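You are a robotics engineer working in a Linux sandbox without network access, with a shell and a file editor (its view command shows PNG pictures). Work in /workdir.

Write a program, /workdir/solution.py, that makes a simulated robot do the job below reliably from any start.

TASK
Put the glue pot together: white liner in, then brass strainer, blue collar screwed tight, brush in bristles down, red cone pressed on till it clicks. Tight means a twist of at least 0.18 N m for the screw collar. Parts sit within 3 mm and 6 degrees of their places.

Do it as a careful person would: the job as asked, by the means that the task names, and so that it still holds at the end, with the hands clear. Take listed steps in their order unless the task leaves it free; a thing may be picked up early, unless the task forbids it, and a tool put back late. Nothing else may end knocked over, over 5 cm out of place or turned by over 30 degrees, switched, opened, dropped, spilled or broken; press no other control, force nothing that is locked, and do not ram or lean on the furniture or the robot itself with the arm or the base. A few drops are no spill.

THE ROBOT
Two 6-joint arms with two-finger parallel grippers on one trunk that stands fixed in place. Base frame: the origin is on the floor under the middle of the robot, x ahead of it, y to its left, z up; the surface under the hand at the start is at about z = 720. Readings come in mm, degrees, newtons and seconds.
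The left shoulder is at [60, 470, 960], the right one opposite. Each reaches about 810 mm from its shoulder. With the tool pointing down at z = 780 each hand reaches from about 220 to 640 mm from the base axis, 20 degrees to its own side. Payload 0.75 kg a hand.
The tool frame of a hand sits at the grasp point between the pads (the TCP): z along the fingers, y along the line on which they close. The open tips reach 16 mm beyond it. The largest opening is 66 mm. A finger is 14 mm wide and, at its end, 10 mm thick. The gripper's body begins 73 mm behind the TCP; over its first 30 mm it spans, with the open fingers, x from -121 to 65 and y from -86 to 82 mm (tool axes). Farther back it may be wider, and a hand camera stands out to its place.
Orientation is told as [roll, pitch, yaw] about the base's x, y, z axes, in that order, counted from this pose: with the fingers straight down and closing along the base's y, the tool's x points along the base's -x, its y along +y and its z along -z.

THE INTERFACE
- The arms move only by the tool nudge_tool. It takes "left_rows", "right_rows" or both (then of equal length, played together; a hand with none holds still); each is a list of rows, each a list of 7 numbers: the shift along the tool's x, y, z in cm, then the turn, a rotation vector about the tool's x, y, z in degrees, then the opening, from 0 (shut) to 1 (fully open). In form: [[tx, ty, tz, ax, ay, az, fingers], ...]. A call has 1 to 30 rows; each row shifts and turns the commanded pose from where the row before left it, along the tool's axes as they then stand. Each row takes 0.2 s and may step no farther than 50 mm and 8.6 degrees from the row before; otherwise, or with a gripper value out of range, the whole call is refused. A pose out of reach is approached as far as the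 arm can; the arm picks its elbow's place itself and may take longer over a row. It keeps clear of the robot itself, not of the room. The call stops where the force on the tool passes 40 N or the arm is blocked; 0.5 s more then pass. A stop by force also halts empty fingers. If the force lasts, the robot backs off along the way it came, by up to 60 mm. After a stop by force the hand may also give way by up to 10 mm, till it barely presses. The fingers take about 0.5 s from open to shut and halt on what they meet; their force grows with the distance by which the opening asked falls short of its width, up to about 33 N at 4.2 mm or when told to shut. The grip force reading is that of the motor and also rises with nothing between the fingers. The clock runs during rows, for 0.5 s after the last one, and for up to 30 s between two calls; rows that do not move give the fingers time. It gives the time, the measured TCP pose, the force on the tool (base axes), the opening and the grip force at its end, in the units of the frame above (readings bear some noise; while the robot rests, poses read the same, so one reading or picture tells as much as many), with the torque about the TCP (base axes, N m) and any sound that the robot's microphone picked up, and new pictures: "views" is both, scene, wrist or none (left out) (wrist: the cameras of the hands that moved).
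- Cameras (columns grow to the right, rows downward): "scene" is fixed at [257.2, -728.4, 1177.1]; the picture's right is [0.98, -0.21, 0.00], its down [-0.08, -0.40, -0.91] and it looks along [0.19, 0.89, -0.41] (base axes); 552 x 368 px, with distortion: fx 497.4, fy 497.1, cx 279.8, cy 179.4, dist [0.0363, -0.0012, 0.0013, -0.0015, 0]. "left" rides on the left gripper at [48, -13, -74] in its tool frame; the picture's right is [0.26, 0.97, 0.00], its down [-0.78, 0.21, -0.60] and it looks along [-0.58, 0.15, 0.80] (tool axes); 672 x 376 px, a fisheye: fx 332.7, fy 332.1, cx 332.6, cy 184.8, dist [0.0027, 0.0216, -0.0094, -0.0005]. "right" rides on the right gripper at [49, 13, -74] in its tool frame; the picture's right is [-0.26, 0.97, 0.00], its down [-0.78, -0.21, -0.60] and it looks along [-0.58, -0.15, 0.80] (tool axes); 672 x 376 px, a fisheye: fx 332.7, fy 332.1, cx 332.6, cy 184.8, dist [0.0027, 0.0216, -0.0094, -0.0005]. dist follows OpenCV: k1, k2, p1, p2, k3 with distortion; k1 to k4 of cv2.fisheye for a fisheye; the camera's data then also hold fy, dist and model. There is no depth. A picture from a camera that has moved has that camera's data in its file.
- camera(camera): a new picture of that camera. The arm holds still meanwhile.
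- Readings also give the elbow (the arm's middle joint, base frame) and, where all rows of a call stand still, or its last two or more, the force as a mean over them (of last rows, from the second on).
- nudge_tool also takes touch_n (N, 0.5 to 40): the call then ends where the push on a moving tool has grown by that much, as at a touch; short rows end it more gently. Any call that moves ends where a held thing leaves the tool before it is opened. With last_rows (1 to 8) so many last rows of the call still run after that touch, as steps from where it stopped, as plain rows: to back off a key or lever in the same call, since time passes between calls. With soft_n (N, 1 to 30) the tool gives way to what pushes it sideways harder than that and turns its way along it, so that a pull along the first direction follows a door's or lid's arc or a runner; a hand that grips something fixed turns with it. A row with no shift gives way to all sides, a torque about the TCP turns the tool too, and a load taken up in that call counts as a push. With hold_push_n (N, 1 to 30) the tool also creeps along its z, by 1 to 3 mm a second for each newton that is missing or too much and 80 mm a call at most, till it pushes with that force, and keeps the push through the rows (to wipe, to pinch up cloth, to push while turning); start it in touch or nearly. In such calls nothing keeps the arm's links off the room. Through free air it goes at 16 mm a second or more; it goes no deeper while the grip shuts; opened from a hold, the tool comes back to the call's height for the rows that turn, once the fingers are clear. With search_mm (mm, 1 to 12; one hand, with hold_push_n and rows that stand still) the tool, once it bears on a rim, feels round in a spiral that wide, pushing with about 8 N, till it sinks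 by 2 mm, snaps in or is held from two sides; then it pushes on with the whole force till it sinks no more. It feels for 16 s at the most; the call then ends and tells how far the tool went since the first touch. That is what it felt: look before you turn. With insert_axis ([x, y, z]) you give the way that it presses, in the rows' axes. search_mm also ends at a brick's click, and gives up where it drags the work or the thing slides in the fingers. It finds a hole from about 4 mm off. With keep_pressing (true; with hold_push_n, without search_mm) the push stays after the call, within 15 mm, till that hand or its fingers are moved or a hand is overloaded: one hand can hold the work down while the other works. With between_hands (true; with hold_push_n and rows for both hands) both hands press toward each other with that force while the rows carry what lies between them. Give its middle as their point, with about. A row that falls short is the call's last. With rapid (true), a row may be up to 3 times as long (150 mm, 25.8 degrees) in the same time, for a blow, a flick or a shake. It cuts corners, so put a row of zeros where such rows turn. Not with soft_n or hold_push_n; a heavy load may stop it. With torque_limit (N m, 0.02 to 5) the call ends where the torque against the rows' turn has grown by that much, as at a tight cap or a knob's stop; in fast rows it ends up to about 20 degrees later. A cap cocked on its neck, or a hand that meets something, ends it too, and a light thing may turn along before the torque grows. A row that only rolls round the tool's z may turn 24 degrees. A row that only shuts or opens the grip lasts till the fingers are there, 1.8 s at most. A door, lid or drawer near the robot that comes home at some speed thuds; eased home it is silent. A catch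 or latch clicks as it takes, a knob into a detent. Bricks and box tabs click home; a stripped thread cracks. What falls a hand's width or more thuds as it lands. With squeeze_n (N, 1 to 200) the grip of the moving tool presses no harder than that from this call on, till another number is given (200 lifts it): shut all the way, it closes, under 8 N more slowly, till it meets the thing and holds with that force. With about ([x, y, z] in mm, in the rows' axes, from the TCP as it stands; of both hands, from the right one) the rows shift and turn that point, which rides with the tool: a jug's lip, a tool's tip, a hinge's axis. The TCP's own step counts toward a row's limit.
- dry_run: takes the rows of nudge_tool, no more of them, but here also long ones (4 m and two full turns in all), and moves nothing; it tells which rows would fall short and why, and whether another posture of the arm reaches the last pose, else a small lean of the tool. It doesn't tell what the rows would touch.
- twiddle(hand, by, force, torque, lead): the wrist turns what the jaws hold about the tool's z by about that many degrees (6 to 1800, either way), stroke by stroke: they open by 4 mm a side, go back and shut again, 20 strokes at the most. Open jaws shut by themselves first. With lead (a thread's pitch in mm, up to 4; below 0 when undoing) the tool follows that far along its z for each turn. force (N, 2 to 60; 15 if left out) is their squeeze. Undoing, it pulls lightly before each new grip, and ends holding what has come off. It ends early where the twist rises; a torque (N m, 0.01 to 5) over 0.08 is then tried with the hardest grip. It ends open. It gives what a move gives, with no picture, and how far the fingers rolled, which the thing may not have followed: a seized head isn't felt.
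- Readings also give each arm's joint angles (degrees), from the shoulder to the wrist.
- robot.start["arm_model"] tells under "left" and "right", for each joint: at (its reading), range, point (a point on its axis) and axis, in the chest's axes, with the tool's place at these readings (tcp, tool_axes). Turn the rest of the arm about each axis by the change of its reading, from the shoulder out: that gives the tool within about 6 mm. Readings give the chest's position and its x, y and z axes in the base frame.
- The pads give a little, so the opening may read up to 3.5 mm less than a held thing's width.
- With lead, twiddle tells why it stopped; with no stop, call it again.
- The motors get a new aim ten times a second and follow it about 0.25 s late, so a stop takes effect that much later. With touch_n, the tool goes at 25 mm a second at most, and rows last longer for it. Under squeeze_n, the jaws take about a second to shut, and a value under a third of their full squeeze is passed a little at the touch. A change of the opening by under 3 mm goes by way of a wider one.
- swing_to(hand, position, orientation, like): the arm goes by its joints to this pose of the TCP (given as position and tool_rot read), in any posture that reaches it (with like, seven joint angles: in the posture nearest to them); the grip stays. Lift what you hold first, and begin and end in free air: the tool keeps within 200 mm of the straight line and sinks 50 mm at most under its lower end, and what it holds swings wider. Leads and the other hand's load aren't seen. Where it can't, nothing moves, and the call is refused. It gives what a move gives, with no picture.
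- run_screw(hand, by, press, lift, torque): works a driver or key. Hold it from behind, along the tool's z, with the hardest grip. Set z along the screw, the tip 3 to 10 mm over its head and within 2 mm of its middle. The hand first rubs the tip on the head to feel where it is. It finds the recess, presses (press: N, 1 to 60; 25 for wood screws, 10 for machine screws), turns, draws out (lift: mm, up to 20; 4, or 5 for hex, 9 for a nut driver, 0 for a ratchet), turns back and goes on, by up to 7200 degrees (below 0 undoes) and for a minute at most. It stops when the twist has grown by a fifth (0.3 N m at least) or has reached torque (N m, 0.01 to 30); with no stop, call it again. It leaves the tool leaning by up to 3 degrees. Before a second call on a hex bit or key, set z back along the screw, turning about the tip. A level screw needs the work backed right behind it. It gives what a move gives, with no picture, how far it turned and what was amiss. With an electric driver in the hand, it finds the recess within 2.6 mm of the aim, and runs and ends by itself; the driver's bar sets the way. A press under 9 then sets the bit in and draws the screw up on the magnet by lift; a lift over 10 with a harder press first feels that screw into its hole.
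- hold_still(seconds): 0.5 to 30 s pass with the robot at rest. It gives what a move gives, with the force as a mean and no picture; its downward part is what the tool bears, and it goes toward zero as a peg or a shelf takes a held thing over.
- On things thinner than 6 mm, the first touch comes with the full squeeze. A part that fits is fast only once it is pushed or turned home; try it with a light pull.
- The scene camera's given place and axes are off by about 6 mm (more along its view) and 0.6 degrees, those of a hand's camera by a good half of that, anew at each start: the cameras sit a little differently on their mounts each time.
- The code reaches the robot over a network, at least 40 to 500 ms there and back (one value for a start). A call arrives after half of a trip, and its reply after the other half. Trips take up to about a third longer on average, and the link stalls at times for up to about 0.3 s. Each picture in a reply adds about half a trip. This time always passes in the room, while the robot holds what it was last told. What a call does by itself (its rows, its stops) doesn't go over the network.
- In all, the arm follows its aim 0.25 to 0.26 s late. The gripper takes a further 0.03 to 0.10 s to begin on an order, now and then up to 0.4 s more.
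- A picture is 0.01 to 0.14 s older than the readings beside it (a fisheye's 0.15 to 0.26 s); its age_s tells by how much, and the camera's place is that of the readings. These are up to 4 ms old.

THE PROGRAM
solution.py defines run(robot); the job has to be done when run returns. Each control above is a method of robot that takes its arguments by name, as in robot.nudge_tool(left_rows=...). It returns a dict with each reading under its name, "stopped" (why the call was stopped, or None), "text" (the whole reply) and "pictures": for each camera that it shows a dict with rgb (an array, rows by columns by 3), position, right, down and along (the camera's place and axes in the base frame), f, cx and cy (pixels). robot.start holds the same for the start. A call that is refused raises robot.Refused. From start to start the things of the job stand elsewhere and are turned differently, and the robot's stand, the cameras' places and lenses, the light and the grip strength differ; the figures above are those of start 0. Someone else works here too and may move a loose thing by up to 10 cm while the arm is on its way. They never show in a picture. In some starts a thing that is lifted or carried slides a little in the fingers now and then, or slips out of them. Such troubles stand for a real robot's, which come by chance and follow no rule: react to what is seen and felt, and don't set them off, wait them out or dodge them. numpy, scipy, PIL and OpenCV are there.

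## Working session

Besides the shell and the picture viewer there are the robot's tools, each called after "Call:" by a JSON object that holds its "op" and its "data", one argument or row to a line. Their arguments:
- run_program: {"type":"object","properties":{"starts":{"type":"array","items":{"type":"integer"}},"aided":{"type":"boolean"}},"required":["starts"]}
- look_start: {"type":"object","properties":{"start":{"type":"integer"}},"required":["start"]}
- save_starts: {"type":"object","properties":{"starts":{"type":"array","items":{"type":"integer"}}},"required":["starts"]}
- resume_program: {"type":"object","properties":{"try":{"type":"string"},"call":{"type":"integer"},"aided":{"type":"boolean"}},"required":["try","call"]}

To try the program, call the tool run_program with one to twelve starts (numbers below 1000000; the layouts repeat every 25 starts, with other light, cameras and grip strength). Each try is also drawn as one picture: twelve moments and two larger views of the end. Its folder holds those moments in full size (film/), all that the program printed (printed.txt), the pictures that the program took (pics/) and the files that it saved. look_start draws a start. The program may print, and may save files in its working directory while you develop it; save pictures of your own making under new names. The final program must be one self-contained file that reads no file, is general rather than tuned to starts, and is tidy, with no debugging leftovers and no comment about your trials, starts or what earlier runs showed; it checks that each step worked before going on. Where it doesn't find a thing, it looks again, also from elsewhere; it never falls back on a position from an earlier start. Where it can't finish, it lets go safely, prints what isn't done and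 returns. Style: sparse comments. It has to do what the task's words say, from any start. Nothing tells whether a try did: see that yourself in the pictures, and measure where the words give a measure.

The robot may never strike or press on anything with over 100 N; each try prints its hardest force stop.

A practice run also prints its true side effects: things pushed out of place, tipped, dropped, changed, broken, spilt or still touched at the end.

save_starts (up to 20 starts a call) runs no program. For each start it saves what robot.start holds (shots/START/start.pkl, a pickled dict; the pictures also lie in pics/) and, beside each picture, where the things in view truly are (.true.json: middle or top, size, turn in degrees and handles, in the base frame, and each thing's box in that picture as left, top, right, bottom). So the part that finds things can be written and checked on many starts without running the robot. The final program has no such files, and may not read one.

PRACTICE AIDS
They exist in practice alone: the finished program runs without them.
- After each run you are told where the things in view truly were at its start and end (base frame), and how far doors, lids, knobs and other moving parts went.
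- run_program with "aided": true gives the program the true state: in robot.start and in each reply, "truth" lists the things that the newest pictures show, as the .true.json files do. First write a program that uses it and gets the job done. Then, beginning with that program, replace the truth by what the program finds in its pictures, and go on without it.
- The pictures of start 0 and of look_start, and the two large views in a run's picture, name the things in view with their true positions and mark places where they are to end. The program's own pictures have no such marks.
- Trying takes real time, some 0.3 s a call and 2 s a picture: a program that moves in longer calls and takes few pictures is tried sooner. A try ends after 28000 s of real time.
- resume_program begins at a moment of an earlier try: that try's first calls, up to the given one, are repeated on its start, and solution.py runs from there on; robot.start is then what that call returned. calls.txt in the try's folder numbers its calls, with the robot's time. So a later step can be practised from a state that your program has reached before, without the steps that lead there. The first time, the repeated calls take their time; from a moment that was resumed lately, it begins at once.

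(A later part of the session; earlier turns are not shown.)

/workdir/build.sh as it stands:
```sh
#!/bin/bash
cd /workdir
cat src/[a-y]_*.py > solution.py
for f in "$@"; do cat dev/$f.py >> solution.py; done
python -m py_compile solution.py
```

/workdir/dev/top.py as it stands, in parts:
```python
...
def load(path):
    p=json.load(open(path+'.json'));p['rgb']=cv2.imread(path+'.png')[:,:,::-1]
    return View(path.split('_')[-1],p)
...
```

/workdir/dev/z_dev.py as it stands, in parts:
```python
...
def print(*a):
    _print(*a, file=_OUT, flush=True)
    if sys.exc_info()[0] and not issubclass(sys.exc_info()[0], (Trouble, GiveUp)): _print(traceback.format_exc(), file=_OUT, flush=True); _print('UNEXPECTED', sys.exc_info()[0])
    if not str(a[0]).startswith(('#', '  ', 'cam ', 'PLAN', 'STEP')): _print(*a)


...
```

Call:
{"op": "run_program", "data": {
  "starts": [184,169,174,179,183,187],
  "aided": true
}}

```text
start 184: the program ran to its end; ended at 639 s after 201 calls; force stops 0; side effects: none; picture: runs/048_start184/film.png
truly, at the start (base frame, mm): glue pot middle [504.0, 66.0, 759.0], turned -106.0 degrees; liner middle [639.0, 135.0, 755.0], turned 29.0 degrees; strainer middle [595.0, 219.0, 755.0], turned -155.0 degrees; pot brush middle [471.0, 268.0, 777.0], turned -166.0 degrees; screw collar middle [496.0, -144.0, 740.0], turned 108.0 degrees; cone cap middle [619.0, -107.0, 748.0], turned -1.0 degrees; brush holder middle [642.0, 40.0, 749.0], turned -90.0 degrees; gluer switch middle [732.0, 305.0, 831.0], turned to -45.0 degrees (shut -45.0, open 45.0); belt switch middle [732.0, 362.0, 831.0], turned to -45.0 degrees (shut -45.0, open 45.0)
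truly, at the end (base frame, mm): glue pot middle [483.0, 80.0, 759.0], turned -105.0 degrees; screw collar middle [483.0, 80.0, 810.0], turned 13.0 degrees; cone cap middle [483.0, 80.0, 849.0], turned 41.0 degrees; belt switch middle [732.0, 362.0, 831.0], turned to -45.0 degrees (shut -45.0, open 45.0); belt speed dial middle [732.0, 419.0, 831.0], turned to -45.0 degrees (shut -45.0, open 45.0); gluer switch middle [732.0, 305.0, 831.0], turned to -45.0 degrees (shut -45.0, open 45.0); heater switch middle [732.0, 476.0, 831.0], turned to -45.0 degrees (shut -45.0, open 45.0); temperature dial middle [732.0, 533.0, 831.0], turned to 0.0 degrees (shut -45.0, open 45.0)
truly, parts that move: gluer switch turns from -45 (shut) to 45 (open) degrees: -45 at the start, -45 to -45 on the way, -45 at the end; belt switch turns from -45 (shut) to 45 (open) degrees: -45 at the start, -45 to -45 on the way, -45 at the end; belt speed dial turns from -45 (shut) to 45 (open) degrees: -45 at the start, -45 to -45 on the way, -45 at the end; heater switch turns from -45 (shut) to 45 (open) degrees: -45 at the start, -45 to -45 on the way, -45 at the end; temperature dial turns from -45 (shut) to 45 (open) degrees: 0 at the start, 0 to 0 on the way, 0 at the end
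With the collar: the collar has moved.
The glue pot is put together.
real 783 cpu 110 calls 201

start 169: the program ran to its end; ended at 1114 s after 295 calls; force stops 0; side effects: none; picture: runs/048_start169/film.png
truly, at the start (base frame, mm): glue pot middle [497.0, -56.0, 759.0], turned -83.0 degrees; liner middle [491.0, 96.0, 755.0], turned -174.0 degrees; strainer middle [537.0, 187.0, 755.0], turned 119.0 degrees; pot brush middle [641.0, -119.0, 777.0], turned -94.0 degrees; screw collar middle [522.0, -190.0, 740.0], turned -61.0 degrees; cone cap middle [630.0, -266.0, 748.0], turned -70.0 degrees
truly, at the end (base frame, mm): glue pot middle [481.0, -63.0, 759.0], turned -86.0 degrees; screw collar middle [481.0, -63.0, 810.0], turned -90.0 degrees; cone cap middle [481.0, -63.0, 849.0], turned -36.0 degrees; heater switch middle [732.0, 376.0, 831.0], turned to -45.0 degrees (shut -45.0, open 45.0); belt speed dial middle [732.0, 319.0, 831.0], turned to -45.0 degrees (shut -45.0, open 45.0); temperature dial middle [732.0, 433.0, 831.0], turned to 0.0 degrees (shut -45.0, open 45.0); belt switch middle [732.0, 262.0, 831.0], turned to -45.0 degrees (shut -45.0, open 45.0); gluer switch middle [732.0, 205.0, 831.0], turned to -45.0 degrees (shut -45.0, open 45.0)
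truly, parts that move: gluer switch turns from -45 (shut) to 45 (open) degrees: -45 at the start, -45 to -45 on the way, -45 at the end; belt switch turns from -45 (shut) to 45 (open) degrees: -45 at the start, -45 to -45 on the way, -45 at the end; belt speed dial turns from -45 (shut) to 45 (open) degrees: -45 at the start, -45 to -45 on the way, -45 at the end; heater switch turns from -45 (shut) to 45 (open) degrees: -45 at the start, -45 to -45 on the way, -45 at the end; temperature dial turns from -45 (shut) to 45 (open) degrees: 0 at the start, 0 to 0 on the way, 0 at the end
With the liner: the liner has moved.
With the cone: the cone has moved.
The glue pot is put together.
real 1405 cpu 280 calls 295

start 174: the program ran to its end; ended at 781 s after 252 calls; force stops 0; side effects: none; picture: runs/048_start174/film.png
truly, at the start (base frame, mm): glue pot middle [465.0, -72.0, 759.0], turned -85.0 degrees; liner middle [494.0, 154.0, 755.0], turned 82.0 degrees; strainer middle [517.0, 51.0, 755.0], turned -72.0 degrees; pot brush middle [590.0, 113.0, 777.0], turned -55.0 degrees; screw collar middle [425.0, 54.0, 740.0], turned 10.0 degrees; cone cap middle [432.0, -181.0, 748.0], turned 7.0 degrees; gluer switch middle [682.0, 205.0, 831.0], turned to -45.0 degrees (shut -45.0, open 45.0); belt switch middle [682.0, 262.0, 831.0], turned to -45.0 degrees (shut -45.0, open 45.0); brush holder middle [592.0, -60.0, 749.0], turned -90.0 degrees; belt speed dial middle [682.0, 319.0, 831.0], turned to -45.0 degrees (shut -45.0, open 45.0); heater switch middle [682.0, 376.0, 831.0], turned to -45.0 degrees (shut -45.0, open 45.0); temperature dial middle [682.0, 433.0, 831.0], turned to 0.0 degrees (shut -45.0, open 45.0)
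truly, at the end (base frame, mm): glue pot middle [467.0, -70.0, 759.0], turned -88.0 degrees; screw collar middle [467.0, -70.0, 810.0], turned -29.0 degrees; cone cap middle [467.0, -70.0, 849.0], turned 17.0 degrees; heater switch middle [682.0, 376.0, 831.0], turned to -45.0 degrees (shut -45.0, open 45.0); belt speed dial middle [682.0, 319.0, 831.0], turned to -45.0 degrees (shut -45.0, open 45.0); temperature dial middle [682.0, 433.0, 831.0], turned to 0.0 degrees (shut -45.0, open 45.0); belt switch middle [682.0, 262.0, 831.0], turned to -45.0 degrees (shut -45.0, open 45.0); gluer switch middle [682.0, 205.0, 831.0], turned to -45.0 degrees (shut -45.0, open 45.0)
truly, parts that move: gluer switch turns from -45 (shut) to 45 (open) degrees: -45 at the start, -45 to -45 on the way, -45 at the end; belt switch turns from -45 (shut) to 45 (open) degrees: -45 at the start, -45 to -45 on the way, -45 at the end; belt speed dial turns from -45 (shut) to 45 (open) degrees: -45 at the start, -45 to -45 on the way, -45 at the end; heater switch turns from -45 (shut) to 45 (open) degrees: -45 at the start, -45 to -45 on the way, -45 at the end; temperature dial turns from -45 (shut) to 45 (open) degrees: 0 at the start, 0 to 0 on the way, 0 at the end
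With the liner: the liner has moved.
With the cone: out of reach.
The glue pot is put together.
real 955 cpu 162 calls 252

start 179: the program ran to its end; ended at 363 s after 61 calls; force stops 0; side effects: none; picture: runs/048_start179/film.png
truly, at the start (base frame, mm): glue pot middle [454.0, 47.0, 759.0], turned -94.0 degrees; liner middle [462.0, 161.0, 755.0], turned -113.0 degrees; strainer middle [596.0, 161.0, 755.0], turned -115.0 degrees; pot brush middle [517.0, -145.0, 777.0], turned 45.0 degrees; screw collar middle [435.0, -138.0, 740.0], turned 122.0 degrees; cone cap middle [585.0, -34.0, 748.0], turned -73.0 degrees; brush holder middle [592.0, 40.0, 749.0], turned -90.0 degrees; gluer switch middle [682.0, 305.0, 831.0], turned to -45.0 degrees (shut -45.0, open 45.0)
truly, at the end (base frame, mm): glue pot middle [454.0, 47.0, 759.0], turned -94.0 degrees; liner middle [454.0, 47.0, 772.0], turned -143.0 degrees; strainer middle [701.0, 213.0, 742.0], turned -31.0 degrees; pot brush middle [517.0, -145.0, 777.0], turned 45.0 degrees; screw collar middle [435.0, -138.0, 740.0], turned 122.0 degrees; cone cap middle [585.0, -34.0, 748.0], turned -73.0 degrees; belt switch middle [682.0, 362.0, 831.0], turned to -45.0 degrees (shut -45.0, open 45.0); belt speed dial middle [682.0, 419.0, 831.0], turned to -45.0 degrees (shut -45.0, open 45.0); gluer switch middle [682.0, 305.0, 831.0], turned to -45.0 degrees (shut -45.0, open 45.0); heater switch middle [682.0, 476.0, 831.0], turned to -45.0 degrees (shut -45.0, open 45.0); temperature dial middle [682.0, 533.0, 831.0], turned to 0.0 degrees (shut -45.0, open 45.0)
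truly, parts that move: gluer switch turns from -45 (shut) to 45 (open) degrees: -45 at the start, -45 to -45 on the way, -45 at the end; belt switch turns from -45 (shut) to 45 (open) degrees: -45 at the start, -45 to -45 on the way, -45 at the end; belt speed dial turns from -45 (shut) to 45 (open) degrees: -45 at the start, -45 to -45 on the way, -45 at the end; heater switch turns from -45 (shut) to 45 (open) degrees: -45 at the start, -45 to -45 on the way, -45 at the end; temperature dial turns from -45 (shut) to 45 (open) degrees: 0 at the start, 0 to 0 on the way, 0 at the end
With the strainer: the fingers have missed the strainer.
With the strainer: the strainer does not show.
With the strainer: no hand has a way to move the strainer.
With the strainer: no hand has a way to move the strainer.
With the strainer: no hand has a way to move the strainer.
With the strainer: no hand has a way to move the strainer.
With the strainer: no hand has a way to move the strainer.
With the strainer: no hand has a way to move the strainer.
With the strainer: no hand has a way to move the strainer.
Giving up: the strainer does not get into its place.
Not done: strainer, collar, brush, cone.
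real 529 cpu 219 calls 61

start 183: the program ran to its end; ended at 952 s after 287 calls; force stops 0; side effects: none; picture: runs/048_start183/film.png
truly, at the start (base frame, mm): glue pot middle [486.0, -71.0, 759.0], turned -2.0 degrees; liner middle [488.0, 180.0, 755.0], turned 74.0 degrees; strainer middle [581.0, 76.0, 755.0], turned 62.0 degrees; pot brush middle [498.0, 108.0, 777.0], turned 3.0 degrees; screw collar middle [502.0, -270.0, 740.0], turned 59.0 degrees; cone cap middle [613.0, -88.0, 748.0], turned -78.0 degrees; temperature dial middle [682.0, 483.0, 831.0], turned to 0.0 degrees (shut -45.0, open 45.0); brush holder middle [592.0, -10.0, 749.0], turned -90.0 degrees; heater switch middle [682.0, 426.0, 831.0], turned to -45.0 degrees (shut -45.0, open 45.0)
truly, at the end (base frame, mm): glue pot middle [487.0, -69.0, 759.0], turned -3.0 degrees; screw collar middle [487.0, -69.0, 810.0], turned 69.0 degrees; cone cap middle [487.0, -69.0, 849.0], turned -47.0 degrees; belt speed dial middle [682.0, 369.0, 831.0], turned to -45.0 degrees (shut -45.0, open 45.0); heater switch middle [682.0, 426.0, 831.0], turned to -45.0 degrees (shut -45.0, open 45.0); belt switch middle [682.0, 312.0, 831.0], turned to -45.0 degrees (shut -45.0, open 45.0); temperature dial middle [682.0, 483.0, 831.0], turned to 0.0 degrees (shut -45.0, open 45.0); gluer switch middle [682.0, 255.0, 831.0], turned to -45.0 degrees (shut -45.0, open 45.0)
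truly, parts that move: temperature dial turns from -45 (shut) to 45 (open) degrees: 0 at the start, 0 to 0 on the way, 0 at the end; heater switch turns from -45 (shut) to 45 (open) degrees: -45 at the start, -45 to -45 on the way, -45 at the end; belt switch turns from -45 (shut) to 45 (open) degrees: -45 at the start, -45 to -45 on the way, -45 at the end; gluer switch turns from -45 (shut) to 45 (open) degrees: -45 at the start, -45 to -45 on the way, -45 at the end; belt speed dial turns from -45 (shut) to 45 (open) degrees: -45 at the start, -45 to -45 on the way, -45 at the end
With the strainer: out of reach.
With the strainer: stopped in row 10 (right hand): the held thing left the tool; the commanded pose is now the measured one.
With the cone: the fingers have missed the cone.
With the cone: the cone has moved.
The glue pot is put together.
real 1220 cpu 276 calls 287

start 187: the program ran to its end; ended at 850 s after 282 calls; force stops 0; side effects: none; picture: runs/048_start187/film.png
truly, at the start (base frame, mm): glue pot middle [467.0, -6.0, 759.0], turned -106.0 degrees; liner middle [481.0, 158.0, 755.0], turned -24.0 degrees; strainer middle [583.0, 196.0, 755.0], turned 139.0 degrees; pot brush middle [600.0, -32.0, 777.0], turned 35.0 degrees; screw collar middle [472.0, -217.0, 740.0], turned 86.0 degrees; cone cap middle [581.0, -179.0, 748.0], turned -62.0 degrees; brush holder middle [605.0, 9.0, 749.0], turned -95.0 degrees; gluer switch middle [682.0, 255.0, 831.0], turned to -45.0 degrees (shut -45.0, open 45.0); belt switch middle [682.0, 312.0, 831.0], turned to -45.0 degrees (shut -45.0, open 45.0)
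truly, at the end (base frame, mm): glue pot middle [446.0, -21.0, 759.0], turned -111.0 degrees; screw collar middle [446.0, -21.0, 810.0], turned 96.0 degrees; cone cap middle [446.0, -21.0, 849.0], turned -37.0 degrees; belt speed dial middle [682.0, 369.0, 831.0], turned to -45.0 degrees (shut -45.0, open 45.0); heater switch middle [682.0, 426.0, 831.0], turned to -45.0 degrees (shut -45.0, open 45.0); belt switch middle [682.0, 312.0, 831.0], turned to -45.0 degrees (shut -45.0, open 45.0); temperature dial middle [682.0, 483.0, 831.0], turned to 0.0 degrees (shut -45.0, open 45.0); gluer switch middle [682.0, 255.0, 831.0], turned to -45.0 degrees (shut -45.0, open 45.0)
truly, parts that move: gluer switch turns from -45 (shut) to 45 (open) degrees: -45 at the start, -45 to -45 on the way, -45 at the end; belt switch turns from -45 (shut) to 45 (open) degrees: -45 at the start, -45 to -45 on the way, -45 at the end; belt speed dial turns from -45 (shut) to 45 (open) degrees: -45 at the start, -45 to -45 on the way, -45 at the end; heater switch turns from -45 (shut) to 45 (open) degrees: -45 at the start, -45 to -45 on the way, -45 at the end; temperature dial turns from -45 (shut) to 45 (open) degrees: 0 at the start, 0 to 0 on the way, 0 at the end
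With the brush: out of reach.
With the cone: the cone has moved.
The glue pot is put together.
real 1168 cpu 214 calls 282
```

```bash
cd /workdir && for s in 169 174 179 183 187; do echo "=== $s"; grep -E "^PLAN|^STEP (pick|put_down|insert|find)|^With| op[0-9.]+/(1[0-9]|[23][0-9])\.[0-9]* *$" runs/048_start$s/debug.txt | awk '/^PLAN/{print; n=0; next} /^#/{if(n++<1)print substr($0,1,12), $NF; next} /^STEP pick/{next} {print}' | grep -v "^STEP insert collar" | cut -c1-130 | tr '\n' ';' | sed 's/PLAN/\nPLAN/g'; echo; done; sed -n '/PLAN strainer/,/missed/p' runs/048_start179/debug.txt | cut -c1-210 | tail -22
```

```text
=== 169
STEP find cone;
PLAN liner left grasp (62, None, 11) cost 89 heading -30;With the liner: the liner has moved.;
PLAN liner left grasp (54, None, 11) cost 92 heading 0;#25 t139.8 n op48.3/25.8;STEP put_down liner left;
PLAN liner right grasp (30, None, 0) cost 39 heading 50;#46 t220.9 n op49.7/25.6;STEP insert liner right;
PLAN strainer left grasp (62, None, 11) cost 86 heading -30;#73 t316.0 n op48.8/26.2;STEP put_down strainer left;
PLAN strainer right grasp (30, None, 0) cost 39 heading 50;#91 t379.1 n op48.4/25.9;STEP insert strainer right;
PLAN pot right grasp (10, None, 0) cost 16 heading 40;#111 t442.4  op51.8/26.0;
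PLAN collar right grasp (5, None, 0) cost 13 heading 60;#123 t476.5  op58.0/25.5;
PLAN brush right grasp (54, None, 14) cost 105 heading 70;#201 t749.2  op14.0/26.1;STEP put_down brush right;
PLAN brush right grasp (15, None, 0) cost 19 heading 20;#219 t811.9  op14.5/25.5;STEP insert brush right;
PLAN cone right grasp (60, None, 0) cost 81 heading 116;With the cone: the cone has moved.;
PLAN cone right grasp (62, 0.8, 11) cost 88 heading 20;#253 t944.9  op29.5/26.6;STEP put_down cone right;
PLAN cone right grasp (10, None, 0) cost 27 heading 20;#272 t1044.0 op40.0/25.5;STEP insert cone right;
=== 174

PLAN liner left grasp (62, None, 11) cost 87 heading -40;With the liner: the liner has moved.;
PLAN liner left grasp (66, None, 14) cost 104 heading -40;#24 t93.9 nu op48.0/28.6;STEP put_down liner left;
PLAN liner left grasp (35, None, 0) cost 46 heading 80;#42 t157.6 n op48.7/29.1;STEP insert liner left;
PLAN strainer left grasp (66, None, 11) cost 91 heading -50;#67 t236.1 n op47.3/29.0;STEP put_down strainer left;
PLAN strainer left grasp (35, None, 0) cost 47 heading 130;#87 t299.7 n op48.7/29.0;STEP insert strainer left;
PLAN collar right grasp (20, None, 0) cost 34 heading 70;#110 t368.3  op58.5/29.2;
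PLAN brush left grasp (54, None, 14) cost 105 heading 10;#191 t601.4  op14.5/28.8;STEP put_down brush left;
PLAN brush right grasp (20, None, 0) cost 30 heading 60;#210 t664.8  op14.4/29.1;STEP insert brush right;
PLAN cone right grasp (54, 0.8, 11) cost 83 heading 40;With the cone: out of reach.;
PLAN cone right grasp (10, None, 0) cost 15 heading 40;#236 t736.4  op41.0/28.5;STEP insert cone right;
=== 179

PLAN liner left grasp (58, None, 8) cost 70 heading -40;#21 t87.2 nu op48.6/22.5;STEP insert liner left;
PLAN strainer left grasp (66, None, 14) cost 104 heading -30;#41 t148.9 n op0.1/16.9;With the strainer: the fingers have missed the strainer.;
PLAN strainer left grasp (15, None, 0) cost 23 heading -20;With the strainer: the strainer does not show.;STEP find strainer;With the strainer: no hand has a way to move the strainer.;With the strainer: no hand has a way to move the strainer.;With the strainer: no hand has a way to move the strainer.;With the strainer: no hand has a way to move the strainer.;With the strainer: no hand has a way to move the strainer.;With the strainer: no hand has a way to move the strainer.;With the strainer: no hand has a way to move the strainer.;
=== 183

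PLAN liner left grasp (58, None, 11) cost 86 heading -30;#22 t90.6 nu op47.8/32.8;STEP put_down liner left;
PLAN liner right grasp (15, None, 0) cost 24 heading 50;#40 t159.6 n op49.4/32.7;STEP insert liner right;
PLAN strainer right grasp (54, None, 11) cost 127 heading 60;#61 t224.1 n op48.2/32.6;STEP put_down strainer right;With the strainer: out of reach.;STEP put_down strainer right;
PLAN strainer right grasp (10, None, 0) cost 14 heading 20;#81 t301.7 n op47.2/33.0;STEP insert strainer right;With the strainer: stopped in row 10 (right hand): the held thing left the tool; the commanded pose is now the measured one.;STEP find strainer;
PLAN strainer right grasp (10, None, 0) cost 14 heading 20;#97 t417.5 n op47.5/33.2;STEP insert strainer right;
PLAN collar right grasp (5, None, 0) cost 12 heading 20;#117 t471.0  op57.9/32.9;
PLAN brush left grasp (66, None, 14) cost 104 heading -40;#202 t721.6  op14.4/33.4;STEP put_down brush left;
PLAN brush right grasp (20, None, 0) cost 24 heading 50;#222 t784.2  op14.4/33.0;STEP insert brush right;
PLAN cone right grasp (54, 0.8, 14) cost 106 heading 70;#249 t853.9  op0.1/24.6;With the cone: the fingers have missed the cone.;
PLAN cone right grasp (40, None, 0) cost 95 heading 70;With the cone: the cone has moved.;
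PLAN cone right grasp (50, 0.8, 0) cost 85 heading 70;#261 t881.9  op31.9/32.4;STEP insert cone right;
=== 187

PLAN liner left grasp (58, None, 14) cost 101 heading -40;#20 t82.1 nu op47.9/32.6;STEP put_down liner left;
PLAN liner left grasp (20, None, 0) cost 27 heading -30;#39 t139.3 n op48.3/33.0;STEP insert liner left;
PLAN strainer left grasp (66, None, 11) cost 88 heading -30;#62 t207.6 n op46.8/32.7;STEP put_down strainer left;
PLAN strainer left grasp (25, None, 0) cost 27 heading -40;#79 t257.7 n op47.1/32.8;STEP insert strainer left;
PLAN pot right grasp (10, None, 0) cost 19 heading 50;#106 t331.4  op51.5/33.1;
PLAN collar right grasp (5, None, 0) cost 12 heading 30;#118 t360.2  op57.8/33.5;
PLAN brush right grasp (54, None, 14) cost 105 heading 70;#196 t594.8  op14.1/32.7;STEP put_down brush right;With the brush: out of reach.;STEP put_down brush right;
PLAN brush right grasp (15, None, 0) cost 20 heading 30;#215 t663.4  op14.3/33.0;STEP insert brush right;
PLAN cone right grasp (62, 0.8, 8) cost 73 heading 30;With the cone: the cone has moved.;
PLAN cone right grasp (58, 0.8, 14) cost 99 heading 18;#243 t735.3  op26.3/33.3;STEP put_down cone right;
PLAN cone right grasp (15, None, 0) cost 20 heading 40;#260 t791.6  op41.0/33.2;STEP insert cone right;
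With the strainer: no hand has a way to move the strainer.
#52 t248.2 nudge l n12  p[578.8 256.5 967.6] F[-14.2   4.4  -4.4] Tz0.01 op66.2/0.0 
    see #53 STRAY0.9 l:str(132,0.79,0.9) l:pot(30,0.88,1.3) l:str(132,0.78,1.0) l:con(38,0.95,0.9) l:hol(93,0.86,1.3)
        pot*[453.2  47.3 719.2][0.1 0.1] T[ 0.7 -0.4  1.3]t0y-94 | lin?[453.1  46.7 735.7][-0.1  0.3] at[-0.1 -0.7 16.6] T[0.9 0.1 1.1]t0y-143 | str*[666.8 221.5 736.2][ 55.5 -13.1] T[ 0.6 -0.6  2.2]t84y-31
With the strainer: no hand has a way to move the strainer.
#54 t275.8 nudge l n12  p[561.9 285.3 968.9] F[15.5 -6.   2.2] Tz0.01 op66.2/0.1 
    see #55 STRAY1.3 l:str(123,0.81,1.3) l:pot(58,0.80,0.6) l:str(123,0.81,1.0) l:con(31,1.00,0.7) l:hol(68,0.89,1.2)
        pot*[453.3  47.3 719.2][0.1 0.1] T[ 0.7 -0.3  1.3]t0y-94 | lin?[453.2  46.6 735.7][-0.1  0.3] at[-0.1 -0.6 16.6] T[0.9 0.2 1.1]t0y-143 | str*[666.7 221.5 736.3][ 55.5 -13.1] T[ 0.7 -0.6  2.1]t84y-31
With the strainer: no hand has a way to move the strainer.
#56 t303.3 nudge l n12  p[566.3 227.8 968.2] F[-6.8  4.3 -1.2] Tz-0.06 op66.2/0.1 
    see #57 STRAY1.1 l:str(131,0.81,1.1) l:pot(47,0.83,1.1) l:str(132,0.81,0.9) l:col(41,0.95,2.0) l:hol(50,0.96,0.5)
        pot*[453.2  47.3 719.2][0.1 0.1] T[ 0.7 -0.3  1.3]t0y-94 | lin?[453.1  46.6 735.7][-0.1  0.3] at[-0.1 -0.6 16.6] T[0.9 0.2 1.1]t0y-143 | str*[666.7 221.5 736.5][ 55.5 -13.2] T[ 0.7 -0.5  2. ]t84y-31
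With the strainer: no hand has a way to move the strainer.
#58 t328.8 nudge l n6  p[591.9 283.4 966.3] F[ 5.4 -3.   3.2] Tz0.03 op66.2/0.0 
    see #59 STRAY1.0 l:str(133,0.77,1.0) l:str(133,0.77,0.6) l:con(50,0.98,1.1) l:hol(125,0.84,1.3)
        pot?[453.1  47.3 719.2][0.1 0.1] T[ 0.8 -0.4  1.3]t0y-94 | lin?[453.   46.7 735.8][-0.1  0.3] at[-0.1 -0.6 16.6] T[1.  0.1 1. ]t0y-143 | str*[666.6 221.6 736.6][ 55.5 -13.2] T[ 0.8 -0.6  2. ]t84y-31
With the strainer: no hand has a way to move the strainer.
Giving up: the strainer does not get into its place.
#60 t359.7 nudge l n30  p[ 402.7  360.  1009.7] F[ 7.2 -1.5  1.2] Tz-0.04 op66.2/0.0 
#61 t362.4 nudge l n10  p[358.5 370.2 994.7] F[ 7.7 -1.4  2.5] Tz-0.02 op66.2/0.0 
Not done: strainer, collar, brush, cone.
real 529 cpu 219 calls 61
```

```bash
cd /workdir && python3 - <<'E'
import pickle
for s in (174,183,187):
    L=pickle.load(open(f'runs/048_start{s}/log.pkl','rb'))
    for n,(m,kw,r) in enumerate(L):
        if 'out of reach' in r['text']:
            h='left' if 'left_rows' in kw else 'right'
            print(s,n,h,len(kw[h+'_rows']),r[h+'_position'],r[h+'_tool_rot'],r[h+'_joint angles'],'before',L[n-1][2][h+'_joint angles'],'after',L[n+1][2][h+'_joint angles'])
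            print('   ',[l for l in r['text'].split('\n') if 'reach' in l])
E
grep -c "out of reach" runs/04[2-5]*/debug.txt | grep -v ":0"; grep -B8 -A3 "With the cone: out of reach" runs/048_start174/debug.txt | cut -c1-200;  grep -B3 -A3 "With the brush: out of reach" runs/048_start187/debug.txt | cut -c1-200
```

```text
174 227 right 30 [421.7, -196.9, 922.4] [0.9, -47.7, 35.8] [37.1, 4.0, 0.0, 127.4, -1.4, 0.9, 2.1] before [44.7, 33.1, 0.0, 72.7, -0.2, 54.9, 7.4] after [37.1, 24.6, 0.0, 102.2, 2.3, 41.3, -1.8]
    ["right hand out of reach, approached as far as the arm can: row 23 (row 23: the arm can't take that pose from this posture; short by 9.0 mm and 1.0 degrees)"]
183 65 right 26 [552.2, -215.3, 930.8] [2.6, -53.5, 24.3] [27.3, 18.4, 0.0, 107.6, 24.5, 0.5, -22.8] before [28.2, 21.6, 0.0, 102.4, 22.8, 2.4, -21.9] after [18.0, 7.2, 0.0, 151.9, -0.3, -36.7, 4.2]
    ["right hand out of reach, approached as far as the arm can: row 2 (row 2: the arm can't take that pose from this posture; short by 9.0 mm and 0.0 degrees)"]
187 199 right 30 [520.0, -152.6, 966.2] [10.8, -56.9, 22.9] [34.2, 15.3, 0.0, 106.9, 82.9, 1.3, -76.8] before [29.7, 52.0, 0.0, 62.5, 62.9, 34.1, -82.3] after [37.7, 4.3, 0.0, 141.3, 52.8, -29.8, -29.8]
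    ["right hand out of reach, approached as far as the arm can: row 24 (row 24: the arm can't take that pose from this posture; short by 3.0 mm and 1.0 degrees)"]
runs/044_start162/debug.txt:2
  STATE 225
    see #226 l:pot(106,0.80,1.1) l:col(77,0.87,1.3) l:bru(42,0.89,1.9) l:hol(76,0.78,0.4) r:col(114,0.74,2.1) r:bru(123,0.85,0.9) r:hol(148,0.94,1.4)
        pot*[463.7 -69.9 720.1][ 0.1 -0.1] T[ 3.2 -0.   0.4]t0y-88 | bru*[464.3 -70.1 751.5][ 0.1 -0. ] at[ 0.5 -0.2 31.3] T[ 2.6 -0.9  0.8]t0y146
    seating brush [0.7 0.5 0.1]
  STATE 226
PLAN cone right grasp (54, 0.8, 11) cost 83 heading 40
STEP pick cone right
#227 t713.5 nudge r n30  p[ 421.7 -196.9  922.4] F[ 6.9  5.1 -1.2] Tz-0.03 op62.5/0.0 ["right hand out of reach, approached as far as the arm can: row 23 (row 23: the arm can't take that pose from thi
With the cone: out of reach.
PLAN cone right grasp (10, None, 0) cost 15 heading 40
STEP pick cone right
#228 t720.9 nudge r n14  p[ 424.1 -188.3  832.7] F[-6.4 -5.7  1.1] Tz0.01 op62.5/0.1 
  STATE 198
STEP put_down brush right
#199 t614.7 nudge r n30  p[ 520.  -152.6  966.2] F[ 8.2  4.5 -3.9] Tz0.23 op14.3/32.8 ["right hand out of reach, approached as far as the arm can: row 24 (row 24: the arm can't take that pose from thi
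With the brush: out of reach.
STEP put_down brush right
#200 t631.0 nudge r n17  p[ 423.7 -289.   897.9] F[ 5.5  4.3 -3.7] Tz0.1 op14.3/33.2 
    see #201 r:bru(190,0.82,2.1) r:con(35,1.00,2.6) r:hol(47,0.72,1.1)
```

```bash
cd /workdir && ./build.sh && python3 dev/unused.py; awk 'length>120{print FILENAME": "FNR}' solution.py; wc -l solution.py; grep -n "#" solution.py | head -50; diff -r bak/src_046 src
```

```text
unused def run
1886 solution.py
234:    ((-42, 36), (-87, 87), (-104, -70)),  # rail
235:    ((30, 66), (-28, 28), (-92, -60)),  # camera
236:    ((-123, -25), (-28, 28), (-150, -85)),  # bracket
237:    ((-32, 32), (-34, 34), (-230, -100)))]  # wrist
716:# How far a thing may shift and turn: on the pot, on something under it, and in the fingers.
946:        # Close up, glare may hide either the inner rims or the colour.
1005:        # A small outline may match by chance; in a large one, glare may hide the inner rims.
1248:# The height at which a part is held, its width there, and its foot's height over the pot's as it enters and sits.
1263:# A grasp is the angle between tool and part, a share of the part's height if it is not held at the usual one,
1264:# and how much farther out in the fingers it is held.
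1585:        rig.play(hand, rig.arms[hand].rest(1))  # a fresh reading, since the arm sags while it waits
diff -r bak/src_046/a_geo.py src/a_geo.py
101a102,106
> def in_batches(function, rows):
>     """Applies the function to some rows at a time, which keeps its arrays small."""
>     return np.concatenate([function(batch) for batch in np.array_split(rows, 1 + len(rows) // 1500)])
> 
> 
diff -r bak/src_046/b_see.py src/b_see.py
48,50c48
<         batches = np.array_split(pixels.astype(np.float32), 1 + len(pixels) // 30000)  # as many rows as remap takes
<         return np.concatenate([cv2.remap(image, batch, None, cv2.INTER_LINEAR, borderMode=cv2.BORDER_REPLICATE)
<                                for batch in batches])
---
>         return cv2.remap(image, pixels.astype(np.float32), None, cv2.INTER_LINEAR, borderMode=cv2.BORDER_REPLICATE)
243,253c241,256
<     towards = view.eye - places[usable]
<     azimuth, tint = np.arctan2(towards[:, 1], towards[:, 0]), cv2.GaussianBlur(view.tint(name), (0, 0), 1.5)
<     if upright:
<         on, beside = shape.skin(azimuth), shape.skin(azimuth, 14)
<     else:
<         ring = np.c_[np.cos(2 * np.pi * spaced(12)), np.sin(2 * np.pi * spaced(12)), np.zeros(12)]
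<         on, beside = (ring * size + 0.9 * shape.radius * UP for size in (0.6 * shape.radius, 75))
<     on, beside = view.pixels(places[usable, None] + on), view.pixels(places[usable, None] + beside)
<     score, inside = np.zeros(len(places), np.float32), view.inside(on, 0)
<     score[usable] = ((view.sample(tint, on) * inside).mean(1) / np.maximum(inside.mean(1), 0.6)
<                      - (0.3 if name == "pot" else 0.8) * view.sample(tint, beside).mean(1))
---
>     tint = cv2.GaussianBlur(view.tint(name), (0, 0), 1.5)
> 
>     def suits(batch):
>         if upright:
>             azimuth = np.arctan2(view.eye[1] - batch[:, 1], view.eye[0] - batch[:, 0])
>             on, beside = shape.skin(azimuth), shape.skin(azimuth, 14)
>         else:
>             ring = np.c_[np.cos(2 * np.pi * spaced(12)), np.sin(2 * np.pi * spaced(12)), np.zeros(12)]
>             on, beside = (ring * size + 0.9 * shape.radius * UP for size in (0.6 * shape.radius, 75))
>         on, beside = view.pixels(batch[:, None] + on), view.pixels(batch[:, None] + beside)
>         inside = view.inside(on, 0)
>         return ((view.sample(tint, on) * inside).mean(1) / np.maximum(inside.mean(1), 0.6)
>                 - (0.3 if name == "pot" else 0.8) * view.sample(tint, beside).mean(1))
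> 
>     score = np.zeros(len(places), np.float32)
>     score[usable] = in_batches(suits, places[usable])
278c281
<             pixels, hidden = view.pixels(self.points), view.behind_hands(self.points.reshape(-1, 3))
---
>             pixels, hidden = view.pixels(self.points), in_batches(view.behind_hands, self.points.reshape(-1, 3))
312,314c315
<     def best(starts, step, counts, keep):
<         grid = np.stack(np.meshgrid(*[np.arange(-n, n + 1) * step for n in counts]), -1).reshape(-1, 3)
<         shifts = (starts[:, None] + grid @ views[0].axes.T).reshape(-1, 3)
---
>     def suits(shifts):
320c321,326
<         return shifts[np.argsort(score)[-keep:]]
---
>         return score
> 
>     def best(starts, step, counts, keep):
>         grid = np.stack(np.meshgrid(*[np.arange(-n, n + 1) * step for n in counts]), -1).reshape(-1, 3)
>         shifts = (starts[:, None] + grid @ views[0].axes.T).reshape(-1, 3)
>         return shifts[np.argsort(in_batches(suits, shifts))[-keep:]]
diff -r bak/src_046/e_rig.py src/e_rig.py
186c186
<         if room < 2.5 or bend < 14 - leeway or low[4] * high[4] < 0 or np.abs(low - high).max() > 50:
---
>         if room < 2.5 - leeway / 4 or bend < 14 - leeway or low[4] * high[4] < 0 or np.abs(low - high).max() > 50:
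diff -r bak/src_046/f_plan.py src/f_plan.py
16,17d15
< # A grasp is the angle between tool and part, and a share of the part's height if it is not held at the usual one.
< GRASPS = [(tilt, None) for tilt in (*range(-150, 0, 15), *range(0, 60, 5), *range(60, 160, 10))]
19c17,21
< SPARE_GRASPS = list(product((*range(-150, -20, 20), *range(30, 160, 20)), (0.15, 0.35, 0.55, 0.8)))
---
> # A grasp is the angle between tool and part, a share of the part's height if it is not held at the usual one,
> # and how much farther out in the fingers it is held.
> GRASPS = [(tilt, None, 0) for tilt in (*range(-150, 0, 15), *range(0, 60, 5), *range(60, 160, 10))]
> SPARE_GRASPS = list(product((*range(-150, -20, 20), *range(30, 160, 20)), (0.15, 0.35, 0.55, 0.8), [0]))
> FAR_GRASPS = list(product(range(50, 68, 4), (None, 0.8), range(2, 16, 3)))
22c24
< def grasp(name, tilt, share):
---
> def grasp(name, tilt, share, out):
26c28
<     return GRIP + (5 * UP if share and name == "brush" else 0) - hold * axis, axis
---
>     return GRIP + max(out, 5 if share and name == "brush" else 0) * UP - hold * axis, axis
45,47c47,50
<     def handiest(self, name, hand, held, base, axis, rise=60, spared=()):
<         """The cost and the tool axes of the best way to hold the part at this pose, with leeway once it is held."""
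<         lies, side, leeway = abs(axis[2]) < 0.7, np.array([0.0, 1.0, 0.0]), 6 * (self.world.carrier(name) == hand)
---
>     def handiest(self, name, hand, held, base, axis, rise=60, spared=(), far=False):
>         """The cost and the tool axes of the best way to hold the part at this pose; with leeway if held or far."""
>         lies, side = abs(axis[2]) < 0.7, np.array([0.0, 1.0, 0.0])
>         leeway = 6 * (far or self.world.carrier(name) == hand)
65,66c68,69
<         part = PARTS[name]
<         if (GRIP - held[0]) @ held[1] < part.hold - 12:
---
>         part, pinch = PARTS[name], GRIP - held[0]
>         if pinch @ held[1] < part.hold - 12 or np.linalg.norm(np.cross(pinch, held[1])) > 7.5:
74,76c77,82
<             return self.handiest(name, hand, held, *pose, spared=spared) if pose else self.at_pot(name, hand, held)
<         table = np.array([[cost(hand, grasp(name, tilt, share))[0] + 5 * (tilt < 0) for tilt, share in grasps]
<                           for hand in HANDS])
---
>             if pose:
>                 return self.handiest(name, hand, held, *pose, spared=spared, far=grasps is FAR_GRASPS)[0]
>             return self.at_pot(name, hand, held)[0]
> 
>         table = np.array([[cost(hand, grasp(name, tilt, share, out)) + 5 * (tilt < 0) + 5 * out
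>                            for tilt, share, out in grasps] for hand in HANDS])
111c117,118
<         return HANDS[k], held, self.handiest(name, HANDS[k], held, base, frame[:, 2], spared=spared)[1]
---
>         _, near = self.handiest(name, HANDS[k], held, base, frame[:, 2], spared=spared, far=grasps is FAR_GRASPS)
>         return HANDS[k], held, near
126,127c133,134
<     def clearing_pickup(self, name):
<         """A part and its pickup: a loose one that is in the way and can be moved, or else this one."""
---
>     def other_pickup(self, name):
>         """A part and its pickup: a loose one that is in the way, or else this one, if need be at full reach."""
128a136
>         pose = base, frame[:, 2]
130,132c138,139
<         ranked = sorted([name, *loose],
<                         key=lambda part: self.costs(name, (base, frame[:, 2]), [part]).min() + 15 * (part != name))
<         for part in ranked[:ranked.index(name)]:
---
>         ranked = sorted([name, *loose], key=lambda part: self.costs(name, pose, [part]).min() + 15 * (part != name))
>         for part in ranked[:ranked.index(name) + 1]:
135c142
<         return name, *self.pickup(name)
---
>         return name, *self.choose(name, self.costs(name, pose, grasps=FAR_GRASPS), grasps=FAR_GRASPS)
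diff -r bak/src_046/g_job.py src/g_job.py
418c418
<             self.pick(*self.planner.clearing_pickup(name))
---
>             self.pick(*self.planner.other_pickup(name))
```

```bash
cd /workdir && cp solution.py bak/sol_049.py && rm -rf bak/src_049 && cp -r src bak/src_049 && python3 -m py_compile solution.py && grep -n "open(\|truth\|debug\|np.save\|imwrite\|pickle" solution.py; md5sum solution.py
```

```text
1277:def wide_open(name):
1301:        points, obstacles, best = hand_points(wide_open(name)), self.rig.obstacles([name, *spared]), (np.inf, None)
1578:        rig.arms[hand].grip = wide_open(name) / 66
1594:            rig.grip(hand, wide_open(name))
1604:        self.rig.grip(hand, wide_open(name))
003c56ca7f40ab54d3db570fdd56c400  solution.py
```

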